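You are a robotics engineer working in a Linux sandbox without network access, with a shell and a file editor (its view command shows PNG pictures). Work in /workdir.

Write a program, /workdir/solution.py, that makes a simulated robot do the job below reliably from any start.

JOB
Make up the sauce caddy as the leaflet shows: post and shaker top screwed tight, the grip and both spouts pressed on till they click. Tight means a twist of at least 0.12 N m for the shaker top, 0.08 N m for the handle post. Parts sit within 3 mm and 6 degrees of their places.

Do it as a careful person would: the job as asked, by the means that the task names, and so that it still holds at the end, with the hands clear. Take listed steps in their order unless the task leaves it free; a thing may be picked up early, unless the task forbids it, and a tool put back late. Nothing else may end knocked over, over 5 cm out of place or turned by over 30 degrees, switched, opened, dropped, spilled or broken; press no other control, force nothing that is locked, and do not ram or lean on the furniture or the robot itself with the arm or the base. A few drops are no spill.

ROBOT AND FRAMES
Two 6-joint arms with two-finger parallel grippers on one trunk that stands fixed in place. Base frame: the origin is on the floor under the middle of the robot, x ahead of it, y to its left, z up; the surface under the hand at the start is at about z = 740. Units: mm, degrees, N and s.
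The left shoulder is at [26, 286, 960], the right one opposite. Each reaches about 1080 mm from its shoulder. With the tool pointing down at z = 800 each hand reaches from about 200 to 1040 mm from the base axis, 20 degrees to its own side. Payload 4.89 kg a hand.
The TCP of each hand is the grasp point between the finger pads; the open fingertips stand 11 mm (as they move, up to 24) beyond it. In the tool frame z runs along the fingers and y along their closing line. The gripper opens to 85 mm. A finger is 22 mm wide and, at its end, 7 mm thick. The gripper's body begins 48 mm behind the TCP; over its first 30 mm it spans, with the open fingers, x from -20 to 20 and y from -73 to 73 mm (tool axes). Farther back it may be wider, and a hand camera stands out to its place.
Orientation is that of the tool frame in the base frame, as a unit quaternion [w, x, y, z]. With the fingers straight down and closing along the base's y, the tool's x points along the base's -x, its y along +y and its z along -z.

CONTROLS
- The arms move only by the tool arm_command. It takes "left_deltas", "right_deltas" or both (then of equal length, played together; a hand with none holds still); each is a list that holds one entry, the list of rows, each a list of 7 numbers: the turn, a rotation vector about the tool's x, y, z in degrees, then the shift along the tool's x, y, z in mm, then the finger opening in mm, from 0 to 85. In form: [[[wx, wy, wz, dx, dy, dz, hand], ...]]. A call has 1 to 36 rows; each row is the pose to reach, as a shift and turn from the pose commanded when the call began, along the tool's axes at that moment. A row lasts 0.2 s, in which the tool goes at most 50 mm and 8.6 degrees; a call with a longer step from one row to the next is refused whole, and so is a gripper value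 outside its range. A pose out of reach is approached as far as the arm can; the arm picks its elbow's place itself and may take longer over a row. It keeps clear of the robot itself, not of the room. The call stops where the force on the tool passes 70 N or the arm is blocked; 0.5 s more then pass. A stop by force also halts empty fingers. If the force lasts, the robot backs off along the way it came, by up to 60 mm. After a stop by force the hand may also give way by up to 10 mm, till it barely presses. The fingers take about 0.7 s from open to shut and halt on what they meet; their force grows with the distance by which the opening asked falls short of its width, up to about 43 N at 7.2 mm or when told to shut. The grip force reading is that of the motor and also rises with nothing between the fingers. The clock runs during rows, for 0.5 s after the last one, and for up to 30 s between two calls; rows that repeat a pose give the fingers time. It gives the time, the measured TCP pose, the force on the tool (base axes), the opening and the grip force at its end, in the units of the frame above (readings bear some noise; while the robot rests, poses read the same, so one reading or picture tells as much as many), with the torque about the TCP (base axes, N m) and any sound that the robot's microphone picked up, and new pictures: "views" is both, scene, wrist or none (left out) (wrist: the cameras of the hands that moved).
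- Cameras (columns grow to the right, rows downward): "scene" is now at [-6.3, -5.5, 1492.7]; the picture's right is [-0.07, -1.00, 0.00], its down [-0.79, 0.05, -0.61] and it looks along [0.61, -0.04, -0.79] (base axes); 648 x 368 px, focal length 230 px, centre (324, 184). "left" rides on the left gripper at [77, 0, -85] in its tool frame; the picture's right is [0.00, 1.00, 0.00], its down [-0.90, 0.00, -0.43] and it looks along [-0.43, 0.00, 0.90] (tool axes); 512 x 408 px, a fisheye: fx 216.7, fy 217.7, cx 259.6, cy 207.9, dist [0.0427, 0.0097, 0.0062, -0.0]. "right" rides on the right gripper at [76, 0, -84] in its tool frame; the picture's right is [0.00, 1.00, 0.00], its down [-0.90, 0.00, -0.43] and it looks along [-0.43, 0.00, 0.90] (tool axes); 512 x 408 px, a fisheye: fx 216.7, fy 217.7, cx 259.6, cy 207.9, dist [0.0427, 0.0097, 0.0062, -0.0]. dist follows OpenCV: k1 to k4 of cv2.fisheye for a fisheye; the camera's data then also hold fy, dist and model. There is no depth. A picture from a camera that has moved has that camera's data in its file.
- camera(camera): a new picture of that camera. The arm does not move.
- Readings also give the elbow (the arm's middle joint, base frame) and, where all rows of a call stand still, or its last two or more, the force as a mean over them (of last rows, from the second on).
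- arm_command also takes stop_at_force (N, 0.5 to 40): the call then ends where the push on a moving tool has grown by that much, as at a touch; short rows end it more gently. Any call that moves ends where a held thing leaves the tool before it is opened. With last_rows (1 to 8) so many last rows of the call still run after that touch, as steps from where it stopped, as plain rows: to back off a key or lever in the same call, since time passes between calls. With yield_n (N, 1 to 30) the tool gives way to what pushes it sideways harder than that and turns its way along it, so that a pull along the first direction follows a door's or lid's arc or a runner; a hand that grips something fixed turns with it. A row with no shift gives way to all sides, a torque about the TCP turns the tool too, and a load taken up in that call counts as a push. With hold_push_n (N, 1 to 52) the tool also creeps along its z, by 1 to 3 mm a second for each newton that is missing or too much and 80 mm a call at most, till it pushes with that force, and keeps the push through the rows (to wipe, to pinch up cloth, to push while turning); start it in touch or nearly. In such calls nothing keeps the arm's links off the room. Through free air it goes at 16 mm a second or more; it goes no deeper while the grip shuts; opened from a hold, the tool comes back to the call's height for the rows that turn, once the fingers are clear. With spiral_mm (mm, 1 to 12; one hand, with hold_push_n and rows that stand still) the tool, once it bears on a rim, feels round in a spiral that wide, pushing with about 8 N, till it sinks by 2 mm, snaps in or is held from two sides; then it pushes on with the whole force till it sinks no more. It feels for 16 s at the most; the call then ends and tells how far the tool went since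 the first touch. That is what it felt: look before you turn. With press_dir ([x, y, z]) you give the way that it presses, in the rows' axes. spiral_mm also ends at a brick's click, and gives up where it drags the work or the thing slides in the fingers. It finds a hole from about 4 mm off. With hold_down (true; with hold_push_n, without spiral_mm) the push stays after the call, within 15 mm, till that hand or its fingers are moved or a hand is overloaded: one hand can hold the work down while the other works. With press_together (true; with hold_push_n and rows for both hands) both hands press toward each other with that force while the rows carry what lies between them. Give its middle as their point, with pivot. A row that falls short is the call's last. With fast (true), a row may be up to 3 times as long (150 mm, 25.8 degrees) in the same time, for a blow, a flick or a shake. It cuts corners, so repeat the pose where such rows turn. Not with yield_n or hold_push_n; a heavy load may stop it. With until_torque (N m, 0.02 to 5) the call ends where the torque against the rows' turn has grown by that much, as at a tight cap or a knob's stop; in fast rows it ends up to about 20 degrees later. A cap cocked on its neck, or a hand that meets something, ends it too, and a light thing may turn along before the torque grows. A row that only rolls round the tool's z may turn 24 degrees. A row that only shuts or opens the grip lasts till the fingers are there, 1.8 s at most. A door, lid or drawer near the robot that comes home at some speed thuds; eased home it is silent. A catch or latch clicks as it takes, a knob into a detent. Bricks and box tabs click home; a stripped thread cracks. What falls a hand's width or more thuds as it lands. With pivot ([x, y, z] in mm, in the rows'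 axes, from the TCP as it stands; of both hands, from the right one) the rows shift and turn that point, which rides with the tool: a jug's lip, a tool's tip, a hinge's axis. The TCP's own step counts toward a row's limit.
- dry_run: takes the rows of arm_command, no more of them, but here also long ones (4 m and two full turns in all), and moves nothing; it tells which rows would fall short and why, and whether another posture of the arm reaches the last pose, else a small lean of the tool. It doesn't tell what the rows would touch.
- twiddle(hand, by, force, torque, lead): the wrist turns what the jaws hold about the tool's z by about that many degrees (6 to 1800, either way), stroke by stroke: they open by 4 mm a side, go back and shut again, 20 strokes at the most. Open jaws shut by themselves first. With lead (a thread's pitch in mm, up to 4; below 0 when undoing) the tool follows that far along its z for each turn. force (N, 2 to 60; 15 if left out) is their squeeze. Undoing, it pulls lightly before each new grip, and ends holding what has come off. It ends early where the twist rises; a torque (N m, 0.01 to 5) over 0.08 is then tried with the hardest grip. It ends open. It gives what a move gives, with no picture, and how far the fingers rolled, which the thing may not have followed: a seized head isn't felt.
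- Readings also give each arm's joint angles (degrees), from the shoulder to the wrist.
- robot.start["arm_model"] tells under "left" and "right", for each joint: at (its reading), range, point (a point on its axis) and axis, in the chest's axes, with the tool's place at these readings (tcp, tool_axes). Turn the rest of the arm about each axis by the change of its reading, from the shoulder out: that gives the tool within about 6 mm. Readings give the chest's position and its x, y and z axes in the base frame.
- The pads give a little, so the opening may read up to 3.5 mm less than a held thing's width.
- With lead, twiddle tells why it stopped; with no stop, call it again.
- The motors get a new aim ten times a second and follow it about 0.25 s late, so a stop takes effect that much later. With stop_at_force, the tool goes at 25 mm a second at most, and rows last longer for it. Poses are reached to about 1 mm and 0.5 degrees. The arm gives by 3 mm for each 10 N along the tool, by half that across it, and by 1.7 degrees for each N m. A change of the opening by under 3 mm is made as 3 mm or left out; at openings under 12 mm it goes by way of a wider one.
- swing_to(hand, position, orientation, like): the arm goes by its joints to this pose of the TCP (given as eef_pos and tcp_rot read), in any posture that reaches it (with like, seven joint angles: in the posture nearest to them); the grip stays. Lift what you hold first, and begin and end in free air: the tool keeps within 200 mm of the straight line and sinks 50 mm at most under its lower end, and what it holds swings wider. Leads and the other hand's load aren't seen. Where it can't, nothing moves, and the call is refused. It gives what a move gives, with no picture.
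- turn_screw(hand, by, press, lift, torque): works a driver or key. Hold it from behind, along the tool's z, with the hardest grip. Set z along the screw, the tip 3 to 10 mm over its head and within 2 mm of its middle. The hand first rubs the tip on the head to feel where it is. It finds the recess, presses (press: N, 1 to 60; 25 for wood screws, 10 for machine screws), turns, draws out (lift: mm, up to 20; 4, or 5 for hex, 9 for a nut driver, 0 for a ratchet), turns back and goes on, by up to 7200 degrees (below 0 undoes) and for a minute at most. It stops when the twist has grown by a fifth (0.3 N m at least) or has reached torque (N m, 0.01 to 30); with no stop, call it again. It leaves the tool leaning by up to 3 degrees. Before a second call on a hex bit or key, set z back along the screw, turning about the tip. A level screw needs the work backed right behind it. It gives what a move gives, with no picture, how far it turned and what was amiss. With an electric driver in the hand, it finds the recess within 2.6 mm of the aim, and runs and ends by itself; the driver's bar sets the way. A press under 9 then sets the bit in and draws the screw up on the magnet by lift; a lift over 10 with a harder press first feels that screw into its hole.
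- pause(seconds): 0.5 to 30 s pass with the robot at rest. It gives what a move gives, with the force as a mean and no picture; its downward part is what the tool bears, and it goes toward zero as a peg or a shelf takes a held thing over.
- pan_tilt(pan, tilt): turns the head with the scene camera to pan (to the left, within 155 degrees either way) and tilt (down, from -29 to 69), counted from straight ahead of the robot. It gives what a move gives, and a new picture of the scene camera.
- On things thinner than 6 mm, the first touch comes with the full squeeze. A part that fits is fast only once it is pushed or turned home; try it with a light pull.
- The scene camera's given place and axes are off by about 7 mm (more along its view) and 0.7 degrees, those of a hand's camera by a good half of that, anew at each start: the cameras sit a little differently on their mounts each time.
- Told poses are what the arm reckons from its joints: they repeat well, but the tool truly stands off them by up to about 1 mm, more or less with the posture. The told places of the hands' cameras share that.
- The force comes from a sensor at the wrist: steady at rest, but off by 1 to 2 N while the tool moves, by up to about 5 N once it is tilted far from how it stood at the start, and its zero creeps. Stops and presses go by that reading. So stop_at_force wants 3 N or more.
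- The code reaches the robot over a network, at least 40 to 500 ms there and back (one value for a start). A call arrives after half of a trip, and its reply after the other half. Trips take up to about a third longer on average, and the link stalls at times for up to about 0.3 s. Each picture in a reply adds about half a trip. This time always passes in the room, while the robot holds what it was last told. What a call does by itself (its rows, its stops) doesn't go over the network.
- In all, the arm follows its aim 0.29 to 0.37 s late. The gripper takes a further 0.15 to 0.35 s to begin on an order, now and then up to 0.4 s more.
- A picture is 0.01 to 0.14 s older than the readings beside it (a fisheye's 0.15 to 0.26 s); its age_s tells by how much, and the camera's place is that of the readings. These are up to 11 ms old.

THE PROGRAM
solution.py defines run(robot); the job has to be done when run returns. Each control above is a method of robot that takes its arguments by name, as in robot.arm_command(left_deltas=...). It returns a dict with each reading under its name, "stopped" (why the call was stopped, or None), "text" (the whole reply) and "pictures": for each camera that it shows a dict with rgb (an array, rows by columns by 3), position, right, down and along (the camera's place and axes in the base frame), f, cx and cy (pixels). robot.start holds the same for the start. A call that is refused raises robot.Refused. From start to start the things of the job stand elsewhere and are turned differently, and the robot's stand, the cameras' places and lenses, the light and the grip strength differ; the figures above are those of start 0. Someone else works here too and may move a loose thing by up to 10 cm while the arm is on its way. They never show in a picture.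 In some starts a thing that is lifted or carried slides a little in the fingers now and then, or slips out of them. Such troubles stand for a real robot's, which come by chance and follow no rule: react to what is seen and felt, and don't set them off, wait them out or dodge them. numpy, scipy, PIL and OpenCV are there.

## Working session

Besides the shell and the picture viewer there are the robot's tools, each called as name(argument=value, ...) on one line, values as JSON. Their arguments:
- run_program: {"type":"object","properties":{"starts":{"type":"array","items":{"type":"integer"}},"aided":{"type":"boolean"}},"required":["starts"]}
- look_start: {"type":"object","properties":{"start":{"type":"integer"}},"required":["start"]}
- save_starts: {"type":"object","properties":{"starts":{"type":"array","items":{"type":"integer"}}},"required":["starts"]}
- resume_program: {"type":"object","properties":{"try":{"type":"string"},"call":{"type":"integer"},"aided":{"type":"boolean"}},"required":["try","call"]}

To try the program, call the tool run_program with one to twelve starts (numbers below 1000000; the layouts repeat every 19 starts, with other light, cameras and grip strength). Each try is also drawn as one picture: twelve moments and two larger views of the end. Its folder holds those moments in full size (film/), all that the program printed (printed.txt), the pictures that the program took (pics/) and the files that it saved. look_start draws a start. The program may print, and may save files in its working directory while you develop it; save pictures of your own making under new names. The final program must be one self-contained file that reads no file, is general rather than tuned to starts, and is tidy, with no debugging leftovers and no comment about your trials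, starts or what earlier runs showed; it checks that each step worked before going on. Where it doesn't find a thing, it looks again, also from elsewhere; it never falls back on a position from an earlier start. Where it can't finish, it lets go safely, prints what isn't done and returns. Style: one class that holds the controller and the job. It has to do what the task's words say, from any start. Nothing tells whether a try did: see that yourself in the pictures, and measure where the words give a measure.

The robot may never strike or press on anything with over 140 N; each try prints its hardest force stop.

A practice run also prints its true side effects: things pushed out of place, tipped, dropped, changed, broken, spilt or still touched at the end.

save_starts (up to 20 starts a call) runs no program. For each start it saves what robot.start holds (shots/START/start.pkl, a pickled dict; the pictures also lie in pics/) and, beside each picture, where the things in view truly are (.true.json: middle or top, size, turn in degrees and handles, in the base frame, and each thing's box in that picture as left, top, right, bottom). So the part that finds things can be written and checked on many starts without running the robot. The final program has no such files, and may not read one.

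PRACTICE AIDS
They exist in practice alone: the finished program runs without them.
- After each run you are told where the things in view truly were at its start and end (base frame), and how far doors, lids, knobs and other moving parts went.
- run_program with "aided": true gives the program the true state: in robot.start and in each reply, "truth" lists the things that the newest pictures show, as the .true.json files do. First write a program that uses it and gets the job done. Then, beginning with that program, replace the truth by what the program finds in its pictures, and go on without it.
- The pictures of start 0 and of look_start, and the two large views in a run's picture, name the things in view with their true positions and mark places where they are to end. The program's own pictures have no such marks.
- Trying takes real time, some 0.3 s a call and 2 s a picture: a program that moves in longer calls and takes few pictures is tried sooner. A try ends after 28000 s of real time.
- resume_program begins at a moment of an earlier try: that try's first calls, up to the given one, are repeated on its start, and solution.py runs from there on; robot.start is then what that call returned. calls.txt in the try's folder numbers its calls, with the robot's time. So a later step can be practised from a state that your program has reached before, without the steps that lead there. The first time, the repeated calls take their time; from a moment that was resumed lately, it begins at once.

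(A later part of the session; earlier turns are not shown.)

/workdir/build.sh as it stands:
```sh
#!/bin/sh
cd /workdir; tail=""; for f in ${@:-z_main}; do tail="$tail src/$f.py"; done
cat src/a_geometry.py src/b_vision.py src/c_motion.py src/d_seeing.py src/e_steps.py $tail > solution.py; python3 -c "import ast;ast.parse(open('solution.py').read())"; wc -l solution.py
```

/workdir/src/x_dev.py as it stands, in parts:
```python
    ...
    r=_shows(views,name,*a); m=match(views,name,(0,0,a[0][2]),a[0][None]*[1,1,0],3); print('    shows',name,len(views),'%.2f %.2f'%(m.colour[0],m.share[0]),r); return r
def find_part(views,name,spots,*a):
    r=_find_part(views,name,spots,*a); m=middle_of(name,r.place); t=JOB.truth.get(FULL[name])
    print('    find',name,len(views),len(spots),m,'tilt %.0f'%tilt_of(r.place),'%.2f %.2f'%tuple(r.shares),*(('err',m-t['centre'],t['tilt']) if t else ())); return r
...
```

run_program(starts=[72,76,77,78,79,80], aided=true)

```text
start 72: the program ran to its end; ended at 429 s after 238 calls; force stops 0; side effects: none; picture: runs/044_start72/film.png
truly, at the start (base frame, mm): wooden caddy middle [687.0, -67.0, 761.0], turned -2.0 degrees; soy bottle middle [773.0, -281.0, 794.0], turned 154.0 degrees; vinegar bottle middle [688.0, -327.0, 799.0], turned -4.0 degrees; chilli pot middle [770.0, 67.0, 766.0], turned -139.0 degrees; pepper shaker middle [782.0, 212.0, 776.0], turned -85.0 degrees; toothpick holder middle [659.0, 118.0, 776.0], turned -42.0 degrees; chilli pot lid middle [779.0, -186.0, 754.0], turned 45.0 degrees; handle post middle [603.0, -196.0, 751.0], turned 171.0 degrees; handle grip middle [628.0, 50.0, 753.0], turned -86.0 degrees; red spout middle [540.0, -116.0, 756.0], turned -135.0 degrees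; yellow spout middle [547.0, 46.0, 756.0], turned -22.0 degrees; shaker top middle [699.0, 188.0, 749.0], turned 155.0 degrees; clay lid middle [745.0, -513.0, 754.0], turned -90.0 degrees; tea strainer middle [745.0, -600.0, 765.0], turned -90.0 degrees; tea tray middle [560.0, -655.0, 747.0], turned 0.0 degrees; caddy leaflet middle [916.0, -5.0, 883.0], turned -90.0 degrees
truly, at the end (base frame, mm): wooden caddy middle [687.0, -66.0, 761.0], turned -3.0 degrees; soy bottle middle [773.0, -281.0, 794.0], turned 154.0 degrees; vinegar bottle middle [688.0, -327.0, 799.0], turned -4.0 degrees; chilli pot middle [770.0, 67.0, 766.0], turned -139.0 degrees; pepper shaker middle [782.0, 212.0, 776.0], turned -85.0 degrees; toothpick holder middle [659.0, 118.0, 776.0], turned -42.0 degrees; chilli pot lid middle [779.0, -186.0, 754.0], turned 45.0 degrees; handle post middle [689.0, -36.0, 843.0], turned -26.0 degrees; handle grip middle [815.0, -55.0, 755.0], turned -73.0 degrees; red spout middle [540.0, -116.0, 756.0], turned -135.0 degrees; yellow spout middle [547.0, 46.0, 756.0], turned -22.0 degrees; shaker top middle [699.0, 188.0, 749.0], turned 155.0 degrees; caddy leaflet middle [916.0, -5.0, 883.0], turned -90.0 degrees
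truly, parts that move: light switch rocker turns from -7 (shut) to 7 (open) degrees: 7 at the start, 7 to 7 on the way, 7 at the end; door lever turns from 0 (shut) to 40 (open) degrees: -0 at the start, -0 to -0 on the way, -0 at the end
DROP grip from [707.8  34.9 133.8] call 176
Setback: dropped.
  in aim grip 178 left [707.8  34.8 906.   43.7   0. ] ['thud']
  true grip [815.0, -55.0, 755.0] 70 | seen [816.2 -54.8 754.9] 69
Traceback (most recent call last):
  File "solution.py", line 1572, in run
  File "solution.py", line 1501, in run
  File "solution.py", line 1452, in fit
  File "solution.py", line 1325, in prepare
  File "solution.py", line 1551, in inspect
  File "solution.py", line 1226, in inspect
TypeError: find_part() got an unexpected keyword argument 'leeway'
cpu 24 pecks {}

start 76: the program ran to its end; ended at 447 s after 245 calls; force stops 0; side effects: none; picture: runs/044_start76/film.png
truly, at the start (base frame, mm): wooden caddy middle [530.0, -11.0, 761.0], turned -90.0 degrees; soy bottle middle [740.0, -281.0, 794.0], turned -55.0 degrees; vinegar bottle middle [633.0, -261.0, 799.0], turned 88.0 degrees; chilli pot middle [384.0, 34.0, 766.0], turned -115.0 degrees; pepper shaker middle [565.0, 235.0, 776.0], turned 20.0 degrees; toothpick holder middle [425.0, 200.0, 776.0], turned 49.0 degrees; chilli pot lid middle [457.0, -292.0, 754.0], turned -19.0 degrees; handle post middle [566.0, -269.0, 751.0], turned 98.0 degrees; handle grip middle [390.0, -135.0, 753.0], turned -117.0 degrees; red spout middle [408.0, -205.0, 756.0], turned 28.0 degrees; yellow spout middle [342.0, -40.0, 756.0], turned -79.0 degrees; shaker top middle [495.0, 226.0, 749.0], turned -170.0 degrees; caddy leaflet middle [712.0, 62.0, 883.0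], turned -88.0 degrees; light switch rocker middle [786.0, 150.0, 1243.0], turned to 7.0 degrees (shut -7.0, open 7.0); clay lid middle [545.0, -463.0, 754.0], turned -90.0 degrees; tea strainer middle [545.0, -550.0, 765.0], turned -90.0 degrees
truly, at the end (base frame, mm): wooden caddy middle [532.0, -10.0, 761.0], turned -91.0 degrees; soy bottle middle [740.0, -281.0, 794.0], turned -55.0 degrees; vinegar bottle middle [633.0, -261.0, 799.0], turned 88.0 degrees; chilli pot middle [384.0, 34.0, 766.0], turned -115.0 degrees; pepper shaker middle [565.0, 235.0, 776.0], turned 20.0 degrees; toothpick holder middle [425.0, 200.0, 776.0], turned 49.0 degrees; chilli pot lid middle [457.0, -292.0, 754.0], turned -19.0 degrees; handle post middle [562.0, -11.0, 843.0], turned -31.0 degrees; handle grip middle [498.0, -55.0, 783.0], turned -175.0 degrees; red spout middle [408.0, -205.0, 756.0], turned 28.0 degrees; yellow spout middle [342.0, -40.0, 756.0], turned -79.0 degrees; shaker top middle [495.0, 226.0, 749.0], turned -170.0 degrees; caddy leaflet middle [712.0, 62.0, 883.0], turned -88.0 degrees; door lever middle [826.0, 511.0, 1021.0], turned to -0.0 degrees (shut 0.0, open 40.0); clay lid middle [545.0, -463.0, 754.0], turned -90.0 degrees
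truly, parts that move: light switch rocker turns from -7 (shut) to 7 (open) degrees: 7 at the start, 7 to 7 on the way, 7 at the end; door lever turns from 0 (shut) to 40 (open) degrees: -0 at the start, -0 to -0 on the way, -0 at the end
DROP grip from [498.8 -55.6 114.6] call 183
Setback: dropped.
  in aim grip 185 left [498.8 -55.5 887.   32.8  -0.1] ['thud']
  true grip [498.0, -55.0, 783.0] 0 | seen [498.5 -57.  783. ] 0
Traceback (most recent call last):
  File "solution.py", line 1572, in run
  File "solution.py", line 1501, in run
  File "solution.py", line 1452, in fit
  File "solution.py", line 1325, in prepare
  File "solution.py", line 1551, in inspect
  File "solution.py", line 1226, in inspect
TypeError: find_part() got an unexpected keyword argument 'leeway'
cpu 23 pecks {'post': 4}

start 77: the program ran to its end; ended at 928 s after 568 calls; force stops 0; side effects: none; picture: runs/044_start77/film.png
truly, at the start (base frame, mm): wooden caddy middle [593.0, -119.0, 761.0], turned -89.0 degrees; soy bottle middle [759.0, -380.0, 794.0], turned 110.0 degrees; vinegar bottle middle [563.0, -360.0, 799.0], turned -168.0 degrees; chilli pot middle [580.0, 54.0, 766.0], turned 121.0 degrees; pepper shaker middle [624.0, 154.0, 776.0], turned -142.0 degrees; toothpick holder middle [493.0, 18.0, 776.0], turned -85.0 degrees; chilli pot lid middle [435.0, -411.0, 754.0], turned 103.0 degrees; handle post middle [430.0, -273.0, 751.0], turned -98.0 degrees; handle grip middle [412.0, -49.0, 753.0], turned 53.0 degrees; red spout middle [353.0, -361.0, 756.0], turned 40.0 degrees; yellow spout middle [419.0, 85.0, 756.0], turned 175.0 degrees; shaker top middle [445.0, -157.0, 749.0], turned 71.0 degrees; caddy leaflet middle [758.0, -70.0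, 883.0], turned -88.0 degrees; light switch rocker middle [835.0, 50.0, 1243.0], turned to 7.0 degrees (shut -7.0, open 7.0); clay lid middle [595.0, -563.0, 754.0], turned -90.0 degrees; tea strainer middle [595.0, -650.0, 765.0], turned -90.0 degrees
truly, at the end (base frame, mm): wooden caddy middle [592.0, -120.0, 761.0], turned -89.0 degrees; soy bottle middle [622.0, -52.0, 804.0], turned -26.0 degrees; vinegar bottle middle [624.0, -187.0, 809.0], turned 54.0 degrees; chilli pot middle [562.0, -53.0, 776.0], turned -1.0 degrees; pepper shaker middle [562.0, -120.0, 786.0], turned 82.0 degrees; toothpick holder middle [565.0, -189.0, 786.0], turned -145.0 degrees; chilli pot lid middle [435.0, -411.0, 754.0], turned 103.0 degrees; handle post middle [622.0, -119.0, 843.0], turned -114.0 degrees; handle grip middle [622.0, -119.0, 918.0], turned -37.0 degrees; red spout middle [622.0, -52.0, 865.0], turned 35.0 degrees; yellow spout middle [624.0, -187.0, 875.0], turned 43.0 degrees; shaker top middle [501.0, -138.0, 749.0], turned 163.0 degrees; caddy leaflet middle [758.0, -70.0, 883.0], turned -88.0 degrees; clay lid middle [595.0, -563.0, 754.0], turned -90.0 degrees
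truly, parts that move: light switch rocker turns from -7 (shut) to 7 (open) degrees: 7 at the start, 7 to 7 on the way, 7 at the end; door lever turns from 0 (shut) to 40 (open) degrees: -0 at the start, -0 to -0 on the way, -0 at the end
DROP vinegar from [ 622.9 -187.    55. ] call 243
Setback: dropped.
  in aim vinegar 245 right [ 623.5 -188.   928.5  -44.8    0.3] []
Setback: the yellow spout is not where it was.
  in fetch yellow 330 right [420.   84.8 806.4  -0.1  -0.5] ['snap']
DROP top from [ 543.6 -127.1  102.2] call 506
Setback: dropped.
  in aim top 508 left [ 543.2 -127.1  867.9   52.5   -0.1] []
  true top [501.0, -138.0, 749.0] 180 | seen [ 501.8 -138.2  749. ] 180
Traceback (most recent call last):
  File "solution.py", line 1572, in run
  File "solution.py", line 1501, in run
  File "solution.py", line 1452, in fit
  File "solution.py", line 1325, in prepare
  File "solution.py", line 1551, in inspect
  File "solution.py", line 1226, in inspect
TypeError: find_part() got an unexpected keyword argument 'leeway'
cpu 52 pecks {'grip': 3, 'yellow': 4}

start 78: the program ran to its end; ended at 522 s after 295 calls; force stops 0; side effects: none; picture: runs/044_start78/film.png
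truly, at the start (base frame, mm): wooden caddy middle [707.0, 1.0, 761.0], turned -93.0 degrees; soy bottle middle [619.0, -231.0, 794.0], turned -81.0 degrees; vinegar bottle middle [720.0, -203.0, 799.0], turned 83.0 degrees; chilli pot middle [661.0, 229.0, 766.0], turned 64.0 degrees; pepper shaker middle [626.0, 155.0, 776.0], turned -111.0 degrees; toothpick holder middle [487.0, 71.0, 776.0], turned -75.0 degrees; chilli pot lid middle [494.0, -278.0, 754.0], turned 126.0 degrees; handle post middle [701.0, -361.0, 751.0], turned 123.0 degrees; handle grip middle [597.0, -330.0, 753.0], turned -147.0 degrees; red spout middle [781.0, -218.0, 756.0], turned 143.0 degrees; yellow spout middle [588.0, 226.0, 756.0], turned -141.0 degrees; shaker top middle [569.0, -15.0, 749.0], turned -158.0 degrees; clay lid middle [695.0, -463.0, 754.0], turned -90.0 degrees; caddy leaflet middle [866.0, 45.0, 883.0], turned -90.0 degrees; tea strainer middle [695.0, -550.0, 765.0], turned -90.0 degrees; light switch rocker middle [936.0, 150.0, 1243.0], turned to 7.0 degrees (shut -7.0, open 7.0)
truly, at the end (base frame, mm): 
truly, parts that move: light switch rocker turns from -7 (shut) to 7 (open) degrees: 7 at the start, 7 to 7 on the way, 7 at the end; door lever turns from 0 (shut) to 40 (open) degrees: -0 at the start, -0 to -0 on the way, -0 at the end
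Setback: the handle grip is not where it was.
  in fetch grip 174 right [ 597.  -328.9  798.8  -15.1    0.2] []
DROP grip from [ 763.8 -200.   141.1] call 233
Setback: dropped.
  in aim grip 235 right [ 763.7 -200.1  913.3   51.5   -0.1] ['thud']
  true grip [695.0, -342.0, 753.0] 0 | seen [ 744.8 -270.5  753. ] 180
Traceback (most recent call last):
  File "solution.py", line 1572, in run
  File "solution.py", line 1501, in run
  File "solution.py", line 1452, in fit
  File "solution.py", line 1325, in prepare
  File "solution.py", line 1551, in inspect
  File "solution.py", line 1226, in inspect
TypeError: find_part() got an unexpected keyword argument 'leeway'
cpu 32 pecks {'post': 3}

start 79: the program ran to its end; ended at 485 s after 240 calls; force stops 0; side effects: none; picture: runs/044_start79/film.png
truly, at the start (base frame, mm): wooden caddy middle [697.0, -31.0, 761.0], turned -90.0 degrees; soy bottle middle [557.0, -279.0, 794.0], turned 17.0 degrees; vinegar bottle middle [803.0, -285.0, 799.0], turned 134.0 degrees; chilli pot middle [602.0, 200.0, 766.0], turned 133.0 degrees; pepper shaker middle [714.0, 249.0, 776.0], turned 146.0 degrees; toothpick holder middle [559.0, 20.0, 776.0], turned 144.0 degrees; chilli pot lid middle [627.0, -293.0, 754.0], turned -175.0 degrees; handle post middle [621.0, -202.0, 751.0], turned 180.0 degrees; handle grip middle [521.0, -111.0, 753.0], turned 115.0 degrees; red spout middle [727.0, -231.0, 756.0], turned 89.0 degrees; yellow spout middle [541.0, 82.0, 756.0], turned 179.0 degrees; shaker top middle [686.0, 162.0, 749.0], turned -141.0 degrees; clay lid middle [695.0, -463.0, 754.0], turned -90.0 degrees; tea strainer middle [695.0, -550.0, 765.0], turned -90.0 degrees; caddy leaflet middle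 [865.0, 62.0, 883.0], turned -91.0 degrees; clay cup middle [695.0, -636.0, 765.0], turned -90.0 degrees
truly, at the end (base frame, mm): wooden caddy middle [699.0, -31.0, 761.0], turned -92.0 degrees; soy bottle middle [557.0, -279.0, 794.0], turned 17.0 degrees; vinegar bottle middle [803.0, -285.0, 799.0], turned 134.0 degrees; chilli pot middle [602.0, 200.0, 766.0], turned 133.0 degrees; pepper shaker middle [714.0, 249.0, 776.0], turned 146.0 degrees; toothpick holder middle [559.0, 20.0, 776.0], turned 144.0 degrees; chilli pot lid middle [627.0, -293.0, 754.0], turned -175.0 degrees; handle post middle [729.0, -31.0, 843.0], turned -30.0 degrees; handle grip middle [734.0, -101.0, 765.0], turned 153.0 degrees; red spout middle [727.0, -231.0, 756.0], turned 89.0 degrees; yellow spout middle [541.0, 82.0, 756.0], turned 179.0 degrees; shaker top middle [686.0, 162.0, 749.0], turned -141.0 degrees; caddy leaflet middle [865.0, 62.0, 883.0], turned -91.0 degrees; clay lid middle [695.0, -463.0, 754.0], turned -90.0 degrees
truly, parts that move: light switch rocker turns from -7 (shut) to 7 (open) degrees: 7 at the start, 7 to 7 on the way, 7 at the end; door lever turns from 0 (shut) to 40 (open) degrees: -0 at the start, -0 to -0 on the way, -0 at the end
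DROP grip from [679.4 -51.1 150.2] call 178
Setback: dropped.
  in aim grip 180 right [679.6 -51.3 923.1  21.6   0.1] ['thud']
  true grip [734.0, -101.0, 765.0] 72 | seen [ 732.1 -100.2  764.9] 69
Traceback (most recent call last):
  File "solution.py", line 1572, in run
  File "solution.py", line 1501, in run
  File "solution.py", line 1452, in fit
  File "solution.py", line 1325, in prepare
  File "solution.py", line 1551, in inspect
  File "solution.py", line 1226, in inspect
TypeError: find_part() got an unexpected keyword argument 'leeway'
cpu 28 pecks {}

start 80: the program ran to its end; ended at 651 s after 411 calls; force stops 0; side effects: none; picture: runs/044_start80/film.png
truly, at the start (base frame, mm): wooden caddy middle [603.0, 58.0, 761.0], turned -87.0 degrees; soy bottle middle [487.0, -166.0, 794.0], turned -164.0 degrees; vinegar bottle middle [809.0, -318.0, 799.0], turned 45.0 degrees; chilli pot middle [565.0, 341.0, 766.0], turned 111.0 degrees; pepper shaker middle [454.0, 152.0, 776.0], turned -84.0 degrees; toothpick holder middle [553.0, 208.0, 776.0], turned 162.0 degrees; chilli pot lid middle [487.0, -263.0, 754.0], turned 162.0 degrees; handle post middle [589.0, -149.0, 751.0], turned 113.0 degrees; handle grip middle [589.0, -284.0, 753.0], turned -112.0 degrees; red spout middle [645.0, -284.0, 756.0], turned 177.0 degrees; yellow spout middle [634.0, 287.0, 756.0], turned -120.0 degrees; shaker top middle [453.0, 249.0, 749.0], turned -159.0 degrees; clay lid middle [645.0, -413.0, 754.0], turned -90.0 degrees; tea strainer middle [645.0, -500.0, 765.0], turned -90.0 degrees; light switch rocker middle [885.0, 200.0, 1243.0], turned to 7.0 degrees (shut -7.0, open 7.0); clay cup middle [645.0, -586.0, 765.0], turned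 -90.0 degrees
truly, at the end (base frame, mm): wooden caddy middle [603.0, 58.0, 761.0], turned -87.0 degrees; soy bottle middle [630.0, 127.0, 804.0], turned 60.0 degrees; vinegar bottle middle [638.0, -8.0, 809.0], turned -91.0 degrees; chilli pot middle [501.0, 331.0, 764.0], turned 66.0 degrees; pepper shaker middle [454.0, 152.0, 776.0], turned -84.0 degrees; toothpick holder middle [553.0, 208.0, 776.0], turned 162.0 degrees; chilli pot lid middle [487.0, -263.0, 754.0], turned 162.0 degrees; handle post middle [633.0, 60.0, 843.0], turned -31.0 degrees; handle grip middle [633.0, 60.0, 918.0], turned -162.0 degrees; red spout middle [630.0, 127.0, 865.0], turned 41.0 degrees; yellow spout middle [638.0, -8.0, 875.0], turned 106.0 degrees; shaker top middle [453.0, 249.0, 749.0], turned -159.0 degrees; tea tray middle [460.0, -555.0, 747.0], turned 0.0 degrees; tea strainer middle [645.0, -500.0, 765.0], turned -90.0 degrees; clay cup middle [645.0, -586.0, 765.0], turned -90.0 degrees; clay lid middle [645.0, -413.0, 754.0], turned -90.0 degrees
truly, parts that move: light switch rocker turns from -7 (shut) to 7 (open) degrees: 7 at the start, 7 to 7 on the way, 7 at the end; door lever turns from 0 (shut) to 40 (open) degrees: -0 at the start, -0 to -0 on the way, -0 at the end
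DROP pot from [565.9 307.9  38.1] call 347
Setback: dropped.
  in aim pot 349 left [566.3 308.1 831.   72.4   0.2] []
  true pot [501.0, 331.0, 764.0] 90 | seen [500.2 330.2 764. ] 90
Traceback (most recent call last):
  File "solution.py", line 1572, in run
  File "solution.py", line 1501, in run
  File "solution.py", line 1452, in fit
  File "solution.py", line 1325, in prepare
  File "solution.py", line 1551, in inspect
  File "solution.py", line 1226, in inspect
TypeError: find_part() got an unexpected keyword argument 'leeway'
cpu 37 pecks {'red': 6}
```

```bash
cd /workdir; sed -i 's/^def find_part(views,name,spots,\*a):/def find_part(views,name,spots,*a,**k):/; s/r=_find_part(views,name,spots,\*a);/r=_find_part(views,name,spots,*a,**k);/' src/x_dev.py; grep -n "find_part" src/x_dev.py | cut -c1-120; ./build.sh x_dev x_drop
```

```text
5:_shows,_find_part,_fit_caddy=shows,find_part,fit_caddy
8:def find_part(views,name,spots,*a,**k):
9:    r=_find_part(views,name,spots,*a,**k); m=middle_of(name,r.place); t=JOB.truth.get(FULL[name])
1603 solution.py
```

run_program(starts=[72,76,77,78,79,80], aided=true)

```text
start 72: the program ran to its end; ended at 775 s after 469 calls; force stops 0; side effects: sc grip on the floor; picture: runs/045_start72/film.png
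truly, at the start (base frame, mm): wooden caddy middle [687.0, -67.0, 761.0], turned -2.0 degrees; soy bottle middle [773.0, -281.0, 794.0], turned 154.0 degrees; vinegar bottle middle [688.0, -327.0, 799.0], turned -4.0 degrees; chilli pot middle [770.0, 67.0, 766.0], turned -139.0 degrees; pepper shaker middle [782.0, 212.0, 776.0], turned -85.0 degrees; toothpick holder middle [659.0, 118.0, 776.0], turned -42.0 degrees; chilli pot lid middle [779.0, -186.0, 754.0], turned 45.0 degrees; handle post middle [603.0, -196.0, 751.0], turned 171.0 degrees; handle grip middle [628.0, 50.0, 753.0], turned -86.0 degrees; red spout middle [540.0, -116.0, 756.0], turned -135.0 degrees; yellow spout middle [547.0, 46.0, 756.0], turned -22.0 degrees; shaker top middle [699.0, 188.0, 749.0], turned 155.0 degrees; clay lid middle [745.0, -513.0, 754.0], turned -90.0 degrees; tea strainer middle [745.0, -600.0, 765.0], turned -90.0 degrees; tea tray middle [560.0, -655.0, 747.0], turned 0.0 degrees; caddy leaflet middle [916.0, -5.0, 883.0], turned -90.0 degrees
truly, at the end (base frame, mm): wooden caddy middle [688.0, -66.0, 761.0], turned -3.0 degrees; soy bottle middle [773.0, -281.0, 794.0], turned 154.0 degrees; vinegar bottle middle [688.0, -327.0, 799.0], turned -4.0 degrees; chilli pot middle [770.0, 67.0, 766.0], turned -139.0 degrees; pepper shaker middle [782.0, 212.0, 776.0], turned -85.0 degrees; toothpick holder middle [657.0, 127.0, 776.0], turned -59.0 degrees; chilli pot lid middle [779.0, -186.0, 754.0], turned 45.0 degrees; handle post middle [689.0, -36.0, 843.0], turned -25.0 degrees; handle grip middle [12.0, 293.0, 13.0], turned 23.0 degrees; red spout middle [540.0, -116.0, 756.0], turned -135.0 degrees; yellow spout middle [542.0, 39.0, 756.0], turned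 -25.0 degrees; shaker top middle [699.0, 188.0, 749.0], turned 155.0 degrees; tea tray middle [560.0, -655.0, 747.0], turned 0.0 degrees; tea strainer middle [745.0, -600.0, 765.0], turned -90.0 degrees; clay lid middle [745.0, -513.0, 754.0], turned -90.0 degrees
truly, parts that move: light switch rocker turns from -7 (shut) to 7 (open) degrees: 7 at the start, 7 to 7 on the way, 7 at the end; door lever turns from 0 (shut) to 40 (open) degrees: -0 at the start, -0 to -0 on the way, -0 at the end
DROP grip from [707.1  35.2 133.4] call 179
Setback: dropped.
  in aim grip 181 left [707.3  35.3 906.4  43.8  -0.1] ['thud']
  true grip [12.0, 293.0, 13.0] 180 | seen -
Setback: not in sight: handle grip.
  in survey 237 right [ 753.3 -110.2  956.6   50.1    0.6] ['thud']
  true grip [12.0, 293.0, 13.0] 180 | seen -
Setback: not in sight: handle grip.
  in survey 295 right [ 752.9 -115.5  956.3   50.2    0.4] ['thud']
  true grip [12.0, 293.0, 13.0] 180 | seen -
Setback: not in sight: handle grip.
  in survey 351 right [ 753.4 -116.4  957.5   49.9    0. ] ['thud']
  true grip [12.0, 293.0, 13.0] 180 | seen -
Setback: not in sight: handle grip.
  in survey 407 right [ 753.4 -115.5  956.9   50.1    0.3] ['thud']
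  true grip [12.0, 293.0, 13.0] 180 | seen -
Setback: not in sight: handle grip.
  in survey 465 right [653.9 -47.8 926.7  25.    0.4] ['thud']
Not done: handle grip, soy bottle, vinegar bottle, red spout, yellow spout, chilli pot, pepper shaker, toothpick holder, shaker top, chilli pot lid.
cpu 53 pecks {'post': 3}

start 76: the program ran to its end; ended at 1153 s after 683 calls; force stops 0; side effects: none; picture: runs/045_start76/film.png
truly, at the start (base frame, mm): wooden caddy middle [530.0, -11.0, 761.0], turned -90.0 degrees; soy bottle middle [740.0, -281.0, 794.0], turned -55.0 degrees; vinegar bottle middle [633.0, -261.0, 799.0], turned 88.0 degrees; chilli pot middle [384.0, 34.0, 766.0], turned -115.0 degrees; pepper shaker middle [565.0, 235.0, 776.0], turned 20.0 degrees; toothpick holder middle [425.0, 200.0, 776.0], turned 49.0 degrees; chilli pot lid middle [457.0, -292.0, 754.0], turned -19.0 degrees; handle post middle [566.0, -269.0, 751.0], turned 98.0 degrees; handle grip middle [390.0, -135.0, 753.0], turned -117.0 degrees; red spout middle [408.0, -205.0, 756.0], turned 28.0 degrees; yellow spout middle [342.0, -40.0, 756.0], turned -79.0 degrees; shaker top middle [495.0, 226.0, 749.0], turned -170.0 degrees; caddy leaflet middle [712.0, 62.0, 883.0], turned -88.0 degrees; light switch rocker middle [786.0, 150.0, 1243.0], turned to 7.0 degrees (shut -7.0, open 7.0); clay lid middle [545.0, -463.0, 754.0], turned -90.0 degrees; tea strainer middle [545.0, -550.0, 765.0], turned -90.0 degrees
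truly, at the end (base frame, mm): wooden caddy middle [531.0, -10.0, 761.0], turned -91.0 degrees; soy bottle middle [610.0, -71.0, 786.0], turned -107.0 degrees; vinegar bottle middle [633.0, -261.0, 799.0], turned 88.0 degrees; chilli pot middle [384.0, 34.0, 766.0], turned -115.0 degrees; pepper shaker middle [565.0, 235.0, 776.0], turned 20.0 degrees; toothpick holder middle [425.0, 200.0, 776.0], turned 49.0 degrees; chilli pot lid middle [407.0, -260.0, 754.0], turned -18.0 degrees; handle post middle [561.0, -10.0, 843.0], turned -30.0 degrees; handle grip middle [561.0, -10.0, 918.0], turned 45.0 degrees; red spout middle [408.0, -205.0, 756.0], turned 28.0 degrees; yellow spout middle [342.0, -40.0, 756.0], turned -79.0 degrees; shaker top middle [495.0, 226.0, 749.0], turned -170.0 degrees; tea strainer middle [545.0, -550.0, 765.0], turned -90.0 degrees; tea tray middle [360.0, -605.0, 747.0], turned 0.0 degrees; clay lid middle [545.0, -463.0, 754.0], turned -90.0 degrees; clay cup middle [545.0, -636.0, 765.0], turned -90.0 degrees
truly, parts that move: light switch rocker turns from -7 (shut) to 7 (open) degrees: 7 at the start, 7 to 7 on the way, 7 at the end; door lever turns from 0 (shut) to 40 (open) degrees: -0 at the start, -0 to -0 on the way, -0 at the end
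DROP grip from [499.  -56.3 114.9] call 177
Setback: dropped.
  in aim grip 179 left [499.2 -56.3 887.   33.1  -0.3] ['thud']
  true grip [500.0, -55.0, 783.0] 0 | seen [499.2 -57.  783. ] 0
  insp grip [501.5 -56.2 787. ] 90 [500.0, -55.0, 783.0] 0
  insp grip [ 492.2 -160.3  754.9] 69 [492.0, -161.0, 754.0] 67
  insp grip [ 492.7 -175.1  753. ] 0 [492.0, -175.0, 753.0] 0
DROP soy from [576.  -13.  221.5] call 375
Setback: dropped.
  in aim soy 377 right [ 571.3  -10.3 1087.1  -36.8   12.1] ['thud']
  true soy [610.0, -71.0, 786.0] 65 | seen [635.8 -72.8 763. ] 90
  insp soy [629.  -55.5 763. ] 90 [610.0, -71.0, 786.0] 65
Setback: no room to take hold of the soy bottle.
  in inspect soy 437 right [620.1 -84.4 891.  -25.1   0. ] ['thud']
  true soy [610.0, -71.0, 786.0] 65 | seen [646.2 -81.  763. ] 90
  insp soy [651.5 -78.  763. ] 90 [610.0, -71.0, 786.0] 65
Setback: the soy bottle is not where it was.
  in stand soy 502 left [634.7 -77.1 920.9 -11.   11.8] ['thud']
  true soy [610.0, -71.0, 786.0] 65 | seen [650.8 -81.  763. ] 90
  insp soy [650.8 -84.  763. ] 90 [610.0, -71.0, 786.0] 65
Setback: no room to take hold of the soy bottle.
  in inspect soy 563 right [637.1 -80.6 920.6   0.   11.8] ['thud']
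  true soy [610.0, -71.0, 786.0] 65 | seen -
Setback: not in sight: soy bottle.
  in survey 619 right [ 427.  -140.2  926.6   50.1    0.1] ['thud']
  true soy [610.0, -71.0, 786.0] 65 | seen [638. -42. 763.] 90
  insp soy [636.5 -81.8 763. ] 90 [610.0, -71.0, 786.0] 65
Setback: no room to take hold of the soy bottle.
  in inspect soy 679 right [636.4 -41.7 894.7   0.1  12.2] ['thud']
Not done: soy bottle, vinegar bottle, red spout, yellow spout, chilli pot, pepper shaker, toothpick holder, shaker top, chilli pot lid.
cpu 81 pecks {'grip': 10}

start 77: the program ran to its end; ended at 909 s after 583 calls; force stops 0; side effects: none; picture: runs/045_start77/film.png
truly, at the start (base frame, mm): wooden caddy middle [593.0, -119.0, 761.0], turned -89.0 degrees; soy bottle middle [759.0, -380.0, 794.0], turned 110.0 degrees; vinegar bottle middle [563.0, -360.0, 799.0], turned -168.0 degrees; chilli pot middle [580.0, 54.0, 766.0], turned 121.0 degrees; pepper shaker middle [624.0, 154.0, 776.0], turned -142.0 degrees; toothpick holder middle [493.0, 18.0, 776.0], turned -85.0 degrees; chilli pot lid middle [435.0, -411.0, 754.0], turned 103.0 degrees; handle post middle [430.0, -273.0, 751.0], turned -98.0 degrees; handle grip middle [412.0, -49.0, 753.0], turned 53.0 degrees; red spout middle [353.0, -361.0, 756.0], turned 40.0 degrees; yellow spout middle [419.0, 85.0, 756.0], turned 175.0 degrees; shaker top middle [445.0, -157.0, 749.0], turned 71.0 degrees; caddy leaflet middle [758.0, -70.0, 883.0], turned -88.0 degrees; light switch rocker middle [835.0, 50.0, 1243.0], turned to 7.0 degrees (shut -7.0, open 7.0); clay lid middle [595.0, -563.0, 754.0], turned -90.0 degrees; tea strainer middle [595.0, -650.0, 765.0], turned -90.0 degrees
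truly, at the end (base frame, mm): wooden caddy middle [594.0, -119.0, 761.0], turned -89.0 degrees; soy bottle middle [624.0, -51.0, 804.0], turned -26.0 degrees; vinegar bottle middle [621.0, -199.0, 815.0], turned 44.0 degrees; chilli pot middle [580.0, 54.0, 766.0], turned 121.0 degrees; pepper shaker middle [624.0, 154.0, 776.0], turned -142.0 degrees; toothpick holder middle [493.0, 18.0, 776.0], turned -85.0 degrees; chilli pot lid middle [435.0, -411.0, 754.0], turned 103.0 degrees; handle post middle [624.0, -119.0, 843.0], turned -115.0 degrees; handle grip middle [624.0, -119.0, 918.0], turned -37.0 degrees; red spout middle [353.0, -361.0, 756.0], turned 40.0 degrees; yellow spout middle [419.0, 85.0, 756.0], turned 175.0 degrees; shaker top middle [445.0, -157.0, 749.0], turned 71.0 degrees; clay lid middle [595.0, -563.0, 754.0], turned -90.0 degrees; tea tray middle [410.0, -705.0, 747.0], turned 0.0 degrees; tea strainer middle [595.0, -650.0, 765.0], turned -90.0 degrees; clay cup middle [595.0, -736.0, 765.0], turned -90.0 degrees
truly, parts that move: light switch rocker turns from -7 (shut) to 7 (open) degrees: 7 at the start, 7 to 7 on the way, 7 at the end; door lever turns from 0 (shut) to 40 (open) degrees: -0 at the start, -0 to -0 on the way, -0 at the end
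DROP vinegar from [ 624.4 -187.1   55.5] call 253
Setback: dropped.
  in aim vinegar 255 right [ 625.5 -187.4  928.6  -44.8   -0.1] []
  true vinegar [619.0, -199.0, 815.0] 15 | seen [ 622.1 -204.6  809. ] 0
  insp vinegar [ 624.3 -190.4  809. ] 0 [619.0, -199.0, 815.0] 15
Setback: the vinegar bottle is not where it was.
  in fetch vinegar 319 right [ 624.7 -189.6  941.5  -45.1    0.2] []
  true vinegar [619.0, -199.0, 815.0] 15 | seen [ 621.3 -204.6  809. ] 0
  insp vinegar [ 622.8 -194.8  809. ] 0 [619.0, -199.0, 815.0] 15
Setback: the fingers met something over the vinegar bottle.
  in fetch vinegar 387 right [ 622.2 -205.9  890.6  -45.    -0.4] []
  true vinegar [621.0, -199.0, 815.0] 15 | seen [ 622.8 -204.6  809. ] 0
  insp vinegar [ 624.3 -192.6  809. ] 0 [621.0, -199.0, 815.0] 15
Setback: the vinegar bottle is not where it was.
  in fetch vinegar 451 right [ 624.3 -192.   941.8   45.     0. ] []
  true vinegar [621.0, -199.0, 815.0] 15 | seen [ 622.8 -203.8  809. ] 0
  insp vinegar [ 624.3 -191.1  809. ] 0 [621.0, -199.0, 815.0] 15
Setback: the vinegar bottle is not where it was.
  in fetch vinegar 515 right [ 624.5 -190.9  941.7   44.9   -0. ] []
  true vinegar [621.0, -199.0, 815.0] 15 | seen [ 622.8 -204.6  809. ] 0
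  insp vinegar [ 623.5 -197.8  809. ] 0 [621.0, -199.0, 815.0] 15
Setback: the vinegar bottle is not where it was.
  in fetch vinegar 579 right [ 624.1 -198.2  943.6   45.    -0.1] []
Not done: vinegar bottle, red spout, yellow spout, chilli pot, pepper shaker, toothpick holder, shaker top, chilli pot lid.
cpu 57 pecks {'grip': 6}

start 78: the program ran to its end; ended at 1680 s after 1029 calls; force stops 0; side effects: none; picture: runs/045_start78/film.png
truly, at the start (base frame, mm): wooden caddy middle [707.0, 1.0, 761.0], turned -93.0 degrees; soy bottle middle [619.0, -231.0, 794.0], turned -81.0 degrees; vinegar bottle middle [720.0, -203.0, 799.0], turned 83.0 degrees; chilli pot middle [661.0, 229.0, 766.0], turned 64.0 degrees; pepper shaker middle [626.0, 155.0, 776.0], turned -111.0 degrees; toothpick holder middle [487.0, 71.0, 776.0], turned -75.0 degrees; chilli pot lid middle [494.0, -278.0, 754.0], turned 126.0 degrees; handle post middle [701.0, -361.0, 751.0], turned 123.0 degrees; handle grip middle [597.0, -330.0, 753.0], turned -147.0 degrees; red spout middle [781.0, -218.0, 756.0], turned 143.0 degrees; yellow spout middle [588.0, 226.0, 756.0], turned -141.0 degrees; shaker top middle [569.0, -15.0, 749.0], turned -158.0 degrees; clay lid middle [695.0, -463.0, 754.0], turned -90.0 degrees; caddy leaflet middle [866.0, 45.0, 883.0], turned -90.0 degrees; tea strainer middle [695.0, -550.0, 765.0], turned -90.0 degrees; light switch rocker middle [936.0, 150.0, 1243.0], turned to 7.0 degrees (shut -7.0, open 7.0)
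truly, at the end (base frame, mm): wooden caddy middle [709.0, 2.0, 761.0], turned -94.0 degrees; soy bottle middle [743.0, 67.0, 804.0], turned -126.0 degrees; vinegar bottle middle [734.0, -68.0, 809.0], turned 38.0 degrees; chilli pot middle [684.0, 73.0, 776.0], turned -56.0 degrees; pepper shaker middle [678.0, 5.0, 786.0], turned -48.0 degrees; toothpick holder middle [675.0, -63.0, 786.0], turned -135.0 degrees; chilli pot lid middle [683.0, 72.0, 809.0], turned 3.0 degrees; handle post middle [739.0, 0.0, 843.0], turned 121.0 degrees; handle grip middle [739.0, 0.0, 918.0], turned 53.0 degrees; red spout middle [743.0, 67.0, 865.0], turned -90.0 degrees; yellow spout middle [734.0, -68.0, 875.0], turned -85.0 degrees; shaker top middle [678.0, 5.0, 823.0], turned 176.0 degrees; tea tray middle [510.0, -605.0, 747.0], turned 0.0 degrees; tea strainer middle [695.0, -550.0, 765.0], turned -90.0 degrees; clay lid middle [695.0, -463.0, 754.0], turned -90.0 degrees; clay cup middle [695.0, -636.0, 765.0], turned -90.0 degrees
truly, parts that move: light switch rocker turns from -7 (shut) to 7 (open) degrees: 7 at the start, 7 to 7 on the way, 7 at the end; door lever turns from 0 (shut) to 40 (open) degrees: -0 at the start, -0 to -0 on the way, -0 at the end
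DROP grip from [ 611.4 -153.2  140.8] call 182
Setback: dropped.
  in aim grip 184 right [ 611.3 -153.2  913.1   40.2    0.2] ['thud']
  true grip [622.0, -156.0, 755.0] 70 | seen [ 622.5 -154.2  754.9] 69
  insp grip [ 621.8 -155.8  754.9] 69 [622.0, -156.0, 755.0] 70
  insp grip [ 519.9 -190.3  753. ] 0 [521.0, -191.0, 753.0] 0
DROP red from [ 717.6 -162.6  101.9] call 380
Setback: dropped.
  in aim red 382 right [ 717.6 -162.9  868.5   92.3    0.2] ['thud']
  true red [755.0, -162.0, 751.0] 123 | seen [ 754.5 -160.2  750.9] 123
  insp red [ 754.5 -160.2  750.9] 123 [755.0, -162.0, 751.0] 123
  true red [601.0, -272.0, 751.0] 122 | seen [ 600.  -271.2  750.9] 123
  insp red [ 600.  -271.2  750.9] 123 [601.0, -272.0, 751.0] 122
Setback: the red spout slipped out of the fingers.
  in stand red 528 right [ 615.5 -260.   806.  -113.6   30.6] []
  true red [652.0, -201.0, 754.0] 90 | seen [ 651. -200.  754.] 90
  insp red [ 651. -200.  754.] 90 [652.0, -201.0, 754.0] 90
  insp red [ 660.  -213.6  756.5] 0 [662.0, -214.0, 756.0] 0
DROP lid from [ 562.5 -151.2   21.6] call 898
Setback: dropped.
  in aim lid 900 right [ 562.5 -151.5  802.2   57.7    0. ] []
  true lid [564.0, -151.0, 754.0] 0 | seen [ 563.2 -150.5  754. ] 0
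  insp lid [ 563.2 -150.5  754. ] 0 [564.0, -151.0, 754.0] 0
The caddy is made up.
cpu 80 pecks {'post': 3, 'grip': 4, 'red': 8, 'pot': 6, 'shaker': 5}

start 79: the program ran to its end; ended at 1643 s after 894 calls; force stops 0; side effects: none; picture: runs/045_start79/film.png
truly, at the start (base frame, mm): wooden caddy middle [697.0, -31.0, 761.0], turned -90.0 degrees; soy bottle middle [557.0, -279.0, 794.0], turned 17.0 degrees; vinegar bottle middle [803.0, -285.0, 799.0], turned 134.0 degrees; chilli pot middle [602.0, 200.0, 766.0], turned 133.0 degrees; pepper shaker middle [714.0, 249.0, 776.0], turned 146.0 degrees; toothpick holder middle [559.0, 20.0, 776.0], turned 144.0 degrees; chilli pot lid middle [627.0, -293.0, 754.0], turned -175.0 degrees; handle post middle [621.0, -202.0, 751.0], turned 180.0 degrees; handle grip middle [521.0, -111.0, 753.0], turned 115.0 degrees; red spout middle [727.0, -231.0, 756.0], turned 89.0 degrees; yellow spout middle [541.0, 82.0, 756.0], turned 179.0 degrees; shaker top middle [686.0, 162.0, 749.0], turned -141.0 degrees; clay lid middle [695.0, -463.0, 754.0], turned -90.0 degrees; tea strainer middle [695.0, -550.0, 765.0], turned -90.0 degrees; caddy leaflet middle [865.0, 62.0, 883.0], turned -91.0 degrees; clay cup middle [695.0, -636.0, 765.0], turned -90.0 degrees
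truly, at the end (base frame, mm): wooden caddy middle [698.0, -31.0, 761.0], turned -90.0 degrees; soy bottle middle [729.0, 38.0, 804.0], turned 162.0 degrees; vinegar bottle middle [728.0, -98.0, 809.0], turned 3.0 degrees; chilli pot middle [669.0, 38.0, 776.0], turned 12.0 degrees; pepper shaker middle [668.0, -31.0, 786.0], turned 132.0 degrees; toothpick holder middle [669.0, -97.0, 786.0], turned 84.0 degrees; chilli pot lid middle [670.0, 39.0, 809.0], turned 95.0 degrees; handle post middle [728.0, -31.0, 843.0], turned -30.0 degrees; handle grip middle [728.0, -31.0, 918.0], turned -73.0 degrees; red spout middle [729.0, 38.0, 865.0], turned -47.0 degrees; yellow spout middle [728.0, -98.0, 875.0], turned -121.0 degrees; shaker top middle [668.0, -31.0, 823.0], turned -66.0 degrees; tea tray middle [510.0, -605.0, 747.0], turned 0.0 degrees; tea strainer middle [695.0, -550.0, 765.0], turned -90.0 degrees; clay lid middle [695.0, -463.0, 754.0], turned -90.0 degrees; clay cup middle [695.0, -636.0, 765.0], turned -90.0 degrees
truly, parts that move: light switch rocker turns from -7 (shut) to 7 (open) degrees: 7 at the start, 7 to 7 on the way, 7 at the end; door lever turns from 0 (shut) to 40 (open) degrees: -0 at the start, -0 to -0 on the way, -0 at the end
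DROP grip from [677.1 -50.6 151.6] call 178
Setback: dropped.
  in aim grip 180 right [676.8 -50.5 924.6  22.6   0. ] ['thud']
  true grip [676.0, -50.0, 783.0] 2 | seen [677.5 -48.5 783. ] 180
  insp grip [676.  -48.5 784.9] 69 [676.0, -50.0, 783.0] 2
  insp grip [500.2 145.7 754.9] 69 [500.0, 145.0, 754.0] 67
  insp grip [504.3 251.6 753. ] 0 [504.0, 250.0, 753.0] 0
DROP soy from [562.5 -41.6  35.4] call 369
Setback: dropped.
  in aim soy 371 right [562.2 -42.2 899.6  11.3   0.3] []
  true soy [561.0, -39.0, 794.0] 0 | seen [562. -38. 794.] 0
  insp soy [562.  -38.8 794. ] 0 [561.0, -39.0, 794.0] 0
DROP vinegar from [ 736.6 -117.4   62.3] call 476
Setback: dropped.
  in aim vinegar 478 right [ 736.9 -116.4  936.4  -45.3    0. ] []
  true vinegar [622.0, -262.0, 761.0] 90 | seen [ 622.  -261.5  761. ] 90
  insp vinegar [ 621.2 -260.8  761. ] 90 [622.0, -262.0, 761.0] 90
  insp vinegar [ 643.4 -209.8  799. ] 0 [643.0, -211.0, 799.0] 0
The caddy is made up.
cpu 76 pecks {'grip': 7, 'red': 3, 'top': 4}

start 80: the program ran to its end; ended at 3791 s after 2688 calls; force stops 0; side effects: none; picture: runs/045_start80/film.png
truly, at the start (base frame, mm): wooden caddy middle [603.0, 58.0, 761.0], turned -87.0 degrees; soy bottle middle [487.0, -166.0, 794.0], turned -164.0 degrees; vinegar bottle middle [809.0, -318.0, 799.0], turned 45.0 degrees; chilli pot middle [565.0, 341.0, 766.0], turned 111.0 degrees; pepper shaker middle [454.0, 152.0, 776.0], turned -84.0 degrees; toothpick holder middle [553.0, 208.0, 776.0], turned 162.0 degrees; chilli pot lid middle [487.0, -263.0, 754.0], turned 162.0 degrees; handle post middle [589.0, -149.0, 751.0], turned 113.0 degrees; handle grip middle [589.0, -284.0, 753.0], turned -112.0 degrees; red spout middle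 [645.0, -284.0, 756.0], turned 177.0 degrees; yellow spout middle [634.0, 287.0, 756.0], turned -120.0 degrees; shaker top middle [453.0, 249.0, 749.0], turned -159.0 degrees; clay lid middle [645.0, -413.0, 754.0], turned -90.0 degrees; tea strainer middle [645.0, -500.0, 765.0], turned -90.0 degrees; light switch rocker middle [885.0, 200.0, 1243.0], turned to 7.0 degrees (shut -7.0, open 7.0); clay cup middle [645.0, -586.0, 765.0], turned -90.0 degrees
truly, at the end (base frame, mm): wooden caddy middle [604.0, 58.0, 761.0], turned -87.0 degrees; soy bottle middle [630.0, 127.0, 804.0], turned 60.0 degrees; vinegar bottle middle [637.0, -9.0, 809.0], turned -90.0 degrees; chilli pot middle [570.0, 123.0, 776.0], turned -13.0 degrees; pepper shaker middle [574.0, 57.0, 786.0], turned -12.0 degrees; toothpick holder middle [577.0, -12.0, 786.0], turned 102.0 degrees; chilli pot lid middle [569.0, 124.0, 809.0], turned 47.0 degrees; handle post middle [634.0, 59.0, 843.0], turned -31.0 degrees; handle grip middle [634.0, 59.0, 918.0], turned 158.0 degrees; red spout middle [630.0, 127.0, 865.0], turned 42.0 degrees; yellow spout middle [637.0, -9.0, 875.0], turned 106.0 degrees; shaker top middle [574.0, 57.0, 823.0], turned -110.0 degrees; tea tray middle [460.0, -555.0, 747.0], turned 0.0 degrees; tea strainer middle [645.0, -500.0, 765.0], turned -90.0 degrees; clay cup middle [645.0, -586.0, 765.0], turned -90.0 degrees; clay lid middle [645.0, -413.0, 754.0], turned -90.0 degrees
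truly, parts that move: light switch rocker turns from -7 (shut) to 7 (open) degrees: 7 at the start, 7 to 7 on the way, 7 at the end; door lever turns from 0 (shut) to 40 (open) degrees: -0 at the start, -0 to -0 on the way, -0 at the end
6.5 287.5 749. ] 180
  insp top [466.5 286.8 749. ] 180 [467.0, 288.0, 749.0] 180
  true top [467.0, 328.0, 749.0] 180 | seen [466.5 326.5 749. ] 180
  insp top [467.2 326.5 749. ] 180 [467.0, 328.0, 749.0] 180
  true top [462.0, 348.0, 749.0] 180 | seen [461.2 346.8 749. ] 180
  insp top [461.2 346.8 749. ] 180 [462.0, 348.0, 749.0] 180
  true top [469.0, 350.0, 749.0] 180 | seen [468.8 348.2 749. ] 180
  insp top [468.  348.2 749. ] 180 [469.0, 350.0, 749.0] 180
  true top [468.0, 349.0, 749.0] 180 | seen [468.  347.5 749. ] 180
  insp top [468.  348.2 749. ] 180 [468.0, 349.0, 749.0] 180
  true top [463.0, 316.0, 758.0] 90 | seen [462.  315.2 757.5] 90
Setback: the shaker top does not come to stand free.
  in survey 1735 right [ 565.3 -211.9  964.     0.1    0.3] []
  true top [463.0, 316.0, 758.0] 90 | seen [462.  315.2 757.5] 90
  insp top [463.5 312.2 757.5] 90 [463.0, 316.0, 758.0] 90
  insp top [471.3 316.  749. ] 180 [471.0, 318.0, 749.0] 180
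  true top [464.0, 349.0, 749.0] 180 | seen [463.5 348.2 749. ] 180
  insp top [462.8 347.5 749. ] 180 [464.0, 349.0, 749.0] 180
  true top [472.0, 318.0, 758.0] 90 | seen [471.8 316.8 757.5] 90
  insp top [472.5 313.  757.5] 90 [472.0, 318.0, 758.0] 90
  insp top [470.5 317.7 749. ] 180 [472.0, 318.0, 749.0] 180
  true top [471.0, 349.0, 749.0] 180 | seen [470.2 348.2 749. ] 180
  insp top [471.  348.2 749. ] 180 [471.0, 349.0, 749.0] 180
  true top [463.0, 348.0, 749.0] 180 | seen [462.8 346.  749. ] 180
  insp top [462.  347.5 749. ] 180 [463.0, 348.0, 749.0] 180
  true top [467.0, 350.0, 749.0] 180 | seen [467.2 348.2 749. ] 180
  insp top [466.5 348.2 749. ] 180 [467.0, 350.0, 749.0] 180
  true top [469.0, 349.0, 749.0] 180 | seen [469.5 348.2 749. ] 180
Setback: the shaker top does not come to stand free.
  in survey 2301 right [ 565.1 -210.7  964.4   20.     0.2] []
  true top [469.0, 349.0, 749.0] 180 | seen [468.8 347.5 749. ] 180
  insp top [468.8 347.5 749. ] 180 [469.0, 349.0, 749.0] 180
  true top [469.0, 317.0, 758.0] 90 | seen [468.8 316.  757.5] 90
  insp top [469.5 315.2 757.5] 90 [469.0, 317.0, 758.0] 90
  insp top [471.8 296.2 749. ] 0 [472.0, 297.0, 749.0] 0
DROP lid from [ 543.2 -160.2   21.8] call 2557
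Setback: dropped.
  in aim lid 2559 right [ 543.3 -160.4  802.7   64.1    0.1] []
  true lid [555.0, -165.0, 754.0] 0 | seen [ 554.2 -164.8  754. ] 0
  insp lid [ 553.5 -164.8  754. ] 0 [555.0, -165.0, 754.0] 0
The caddy is made up.
cpu 222 pecks {'post': 3, 'red': 4, 'pot': 3, 'top': 27}
```

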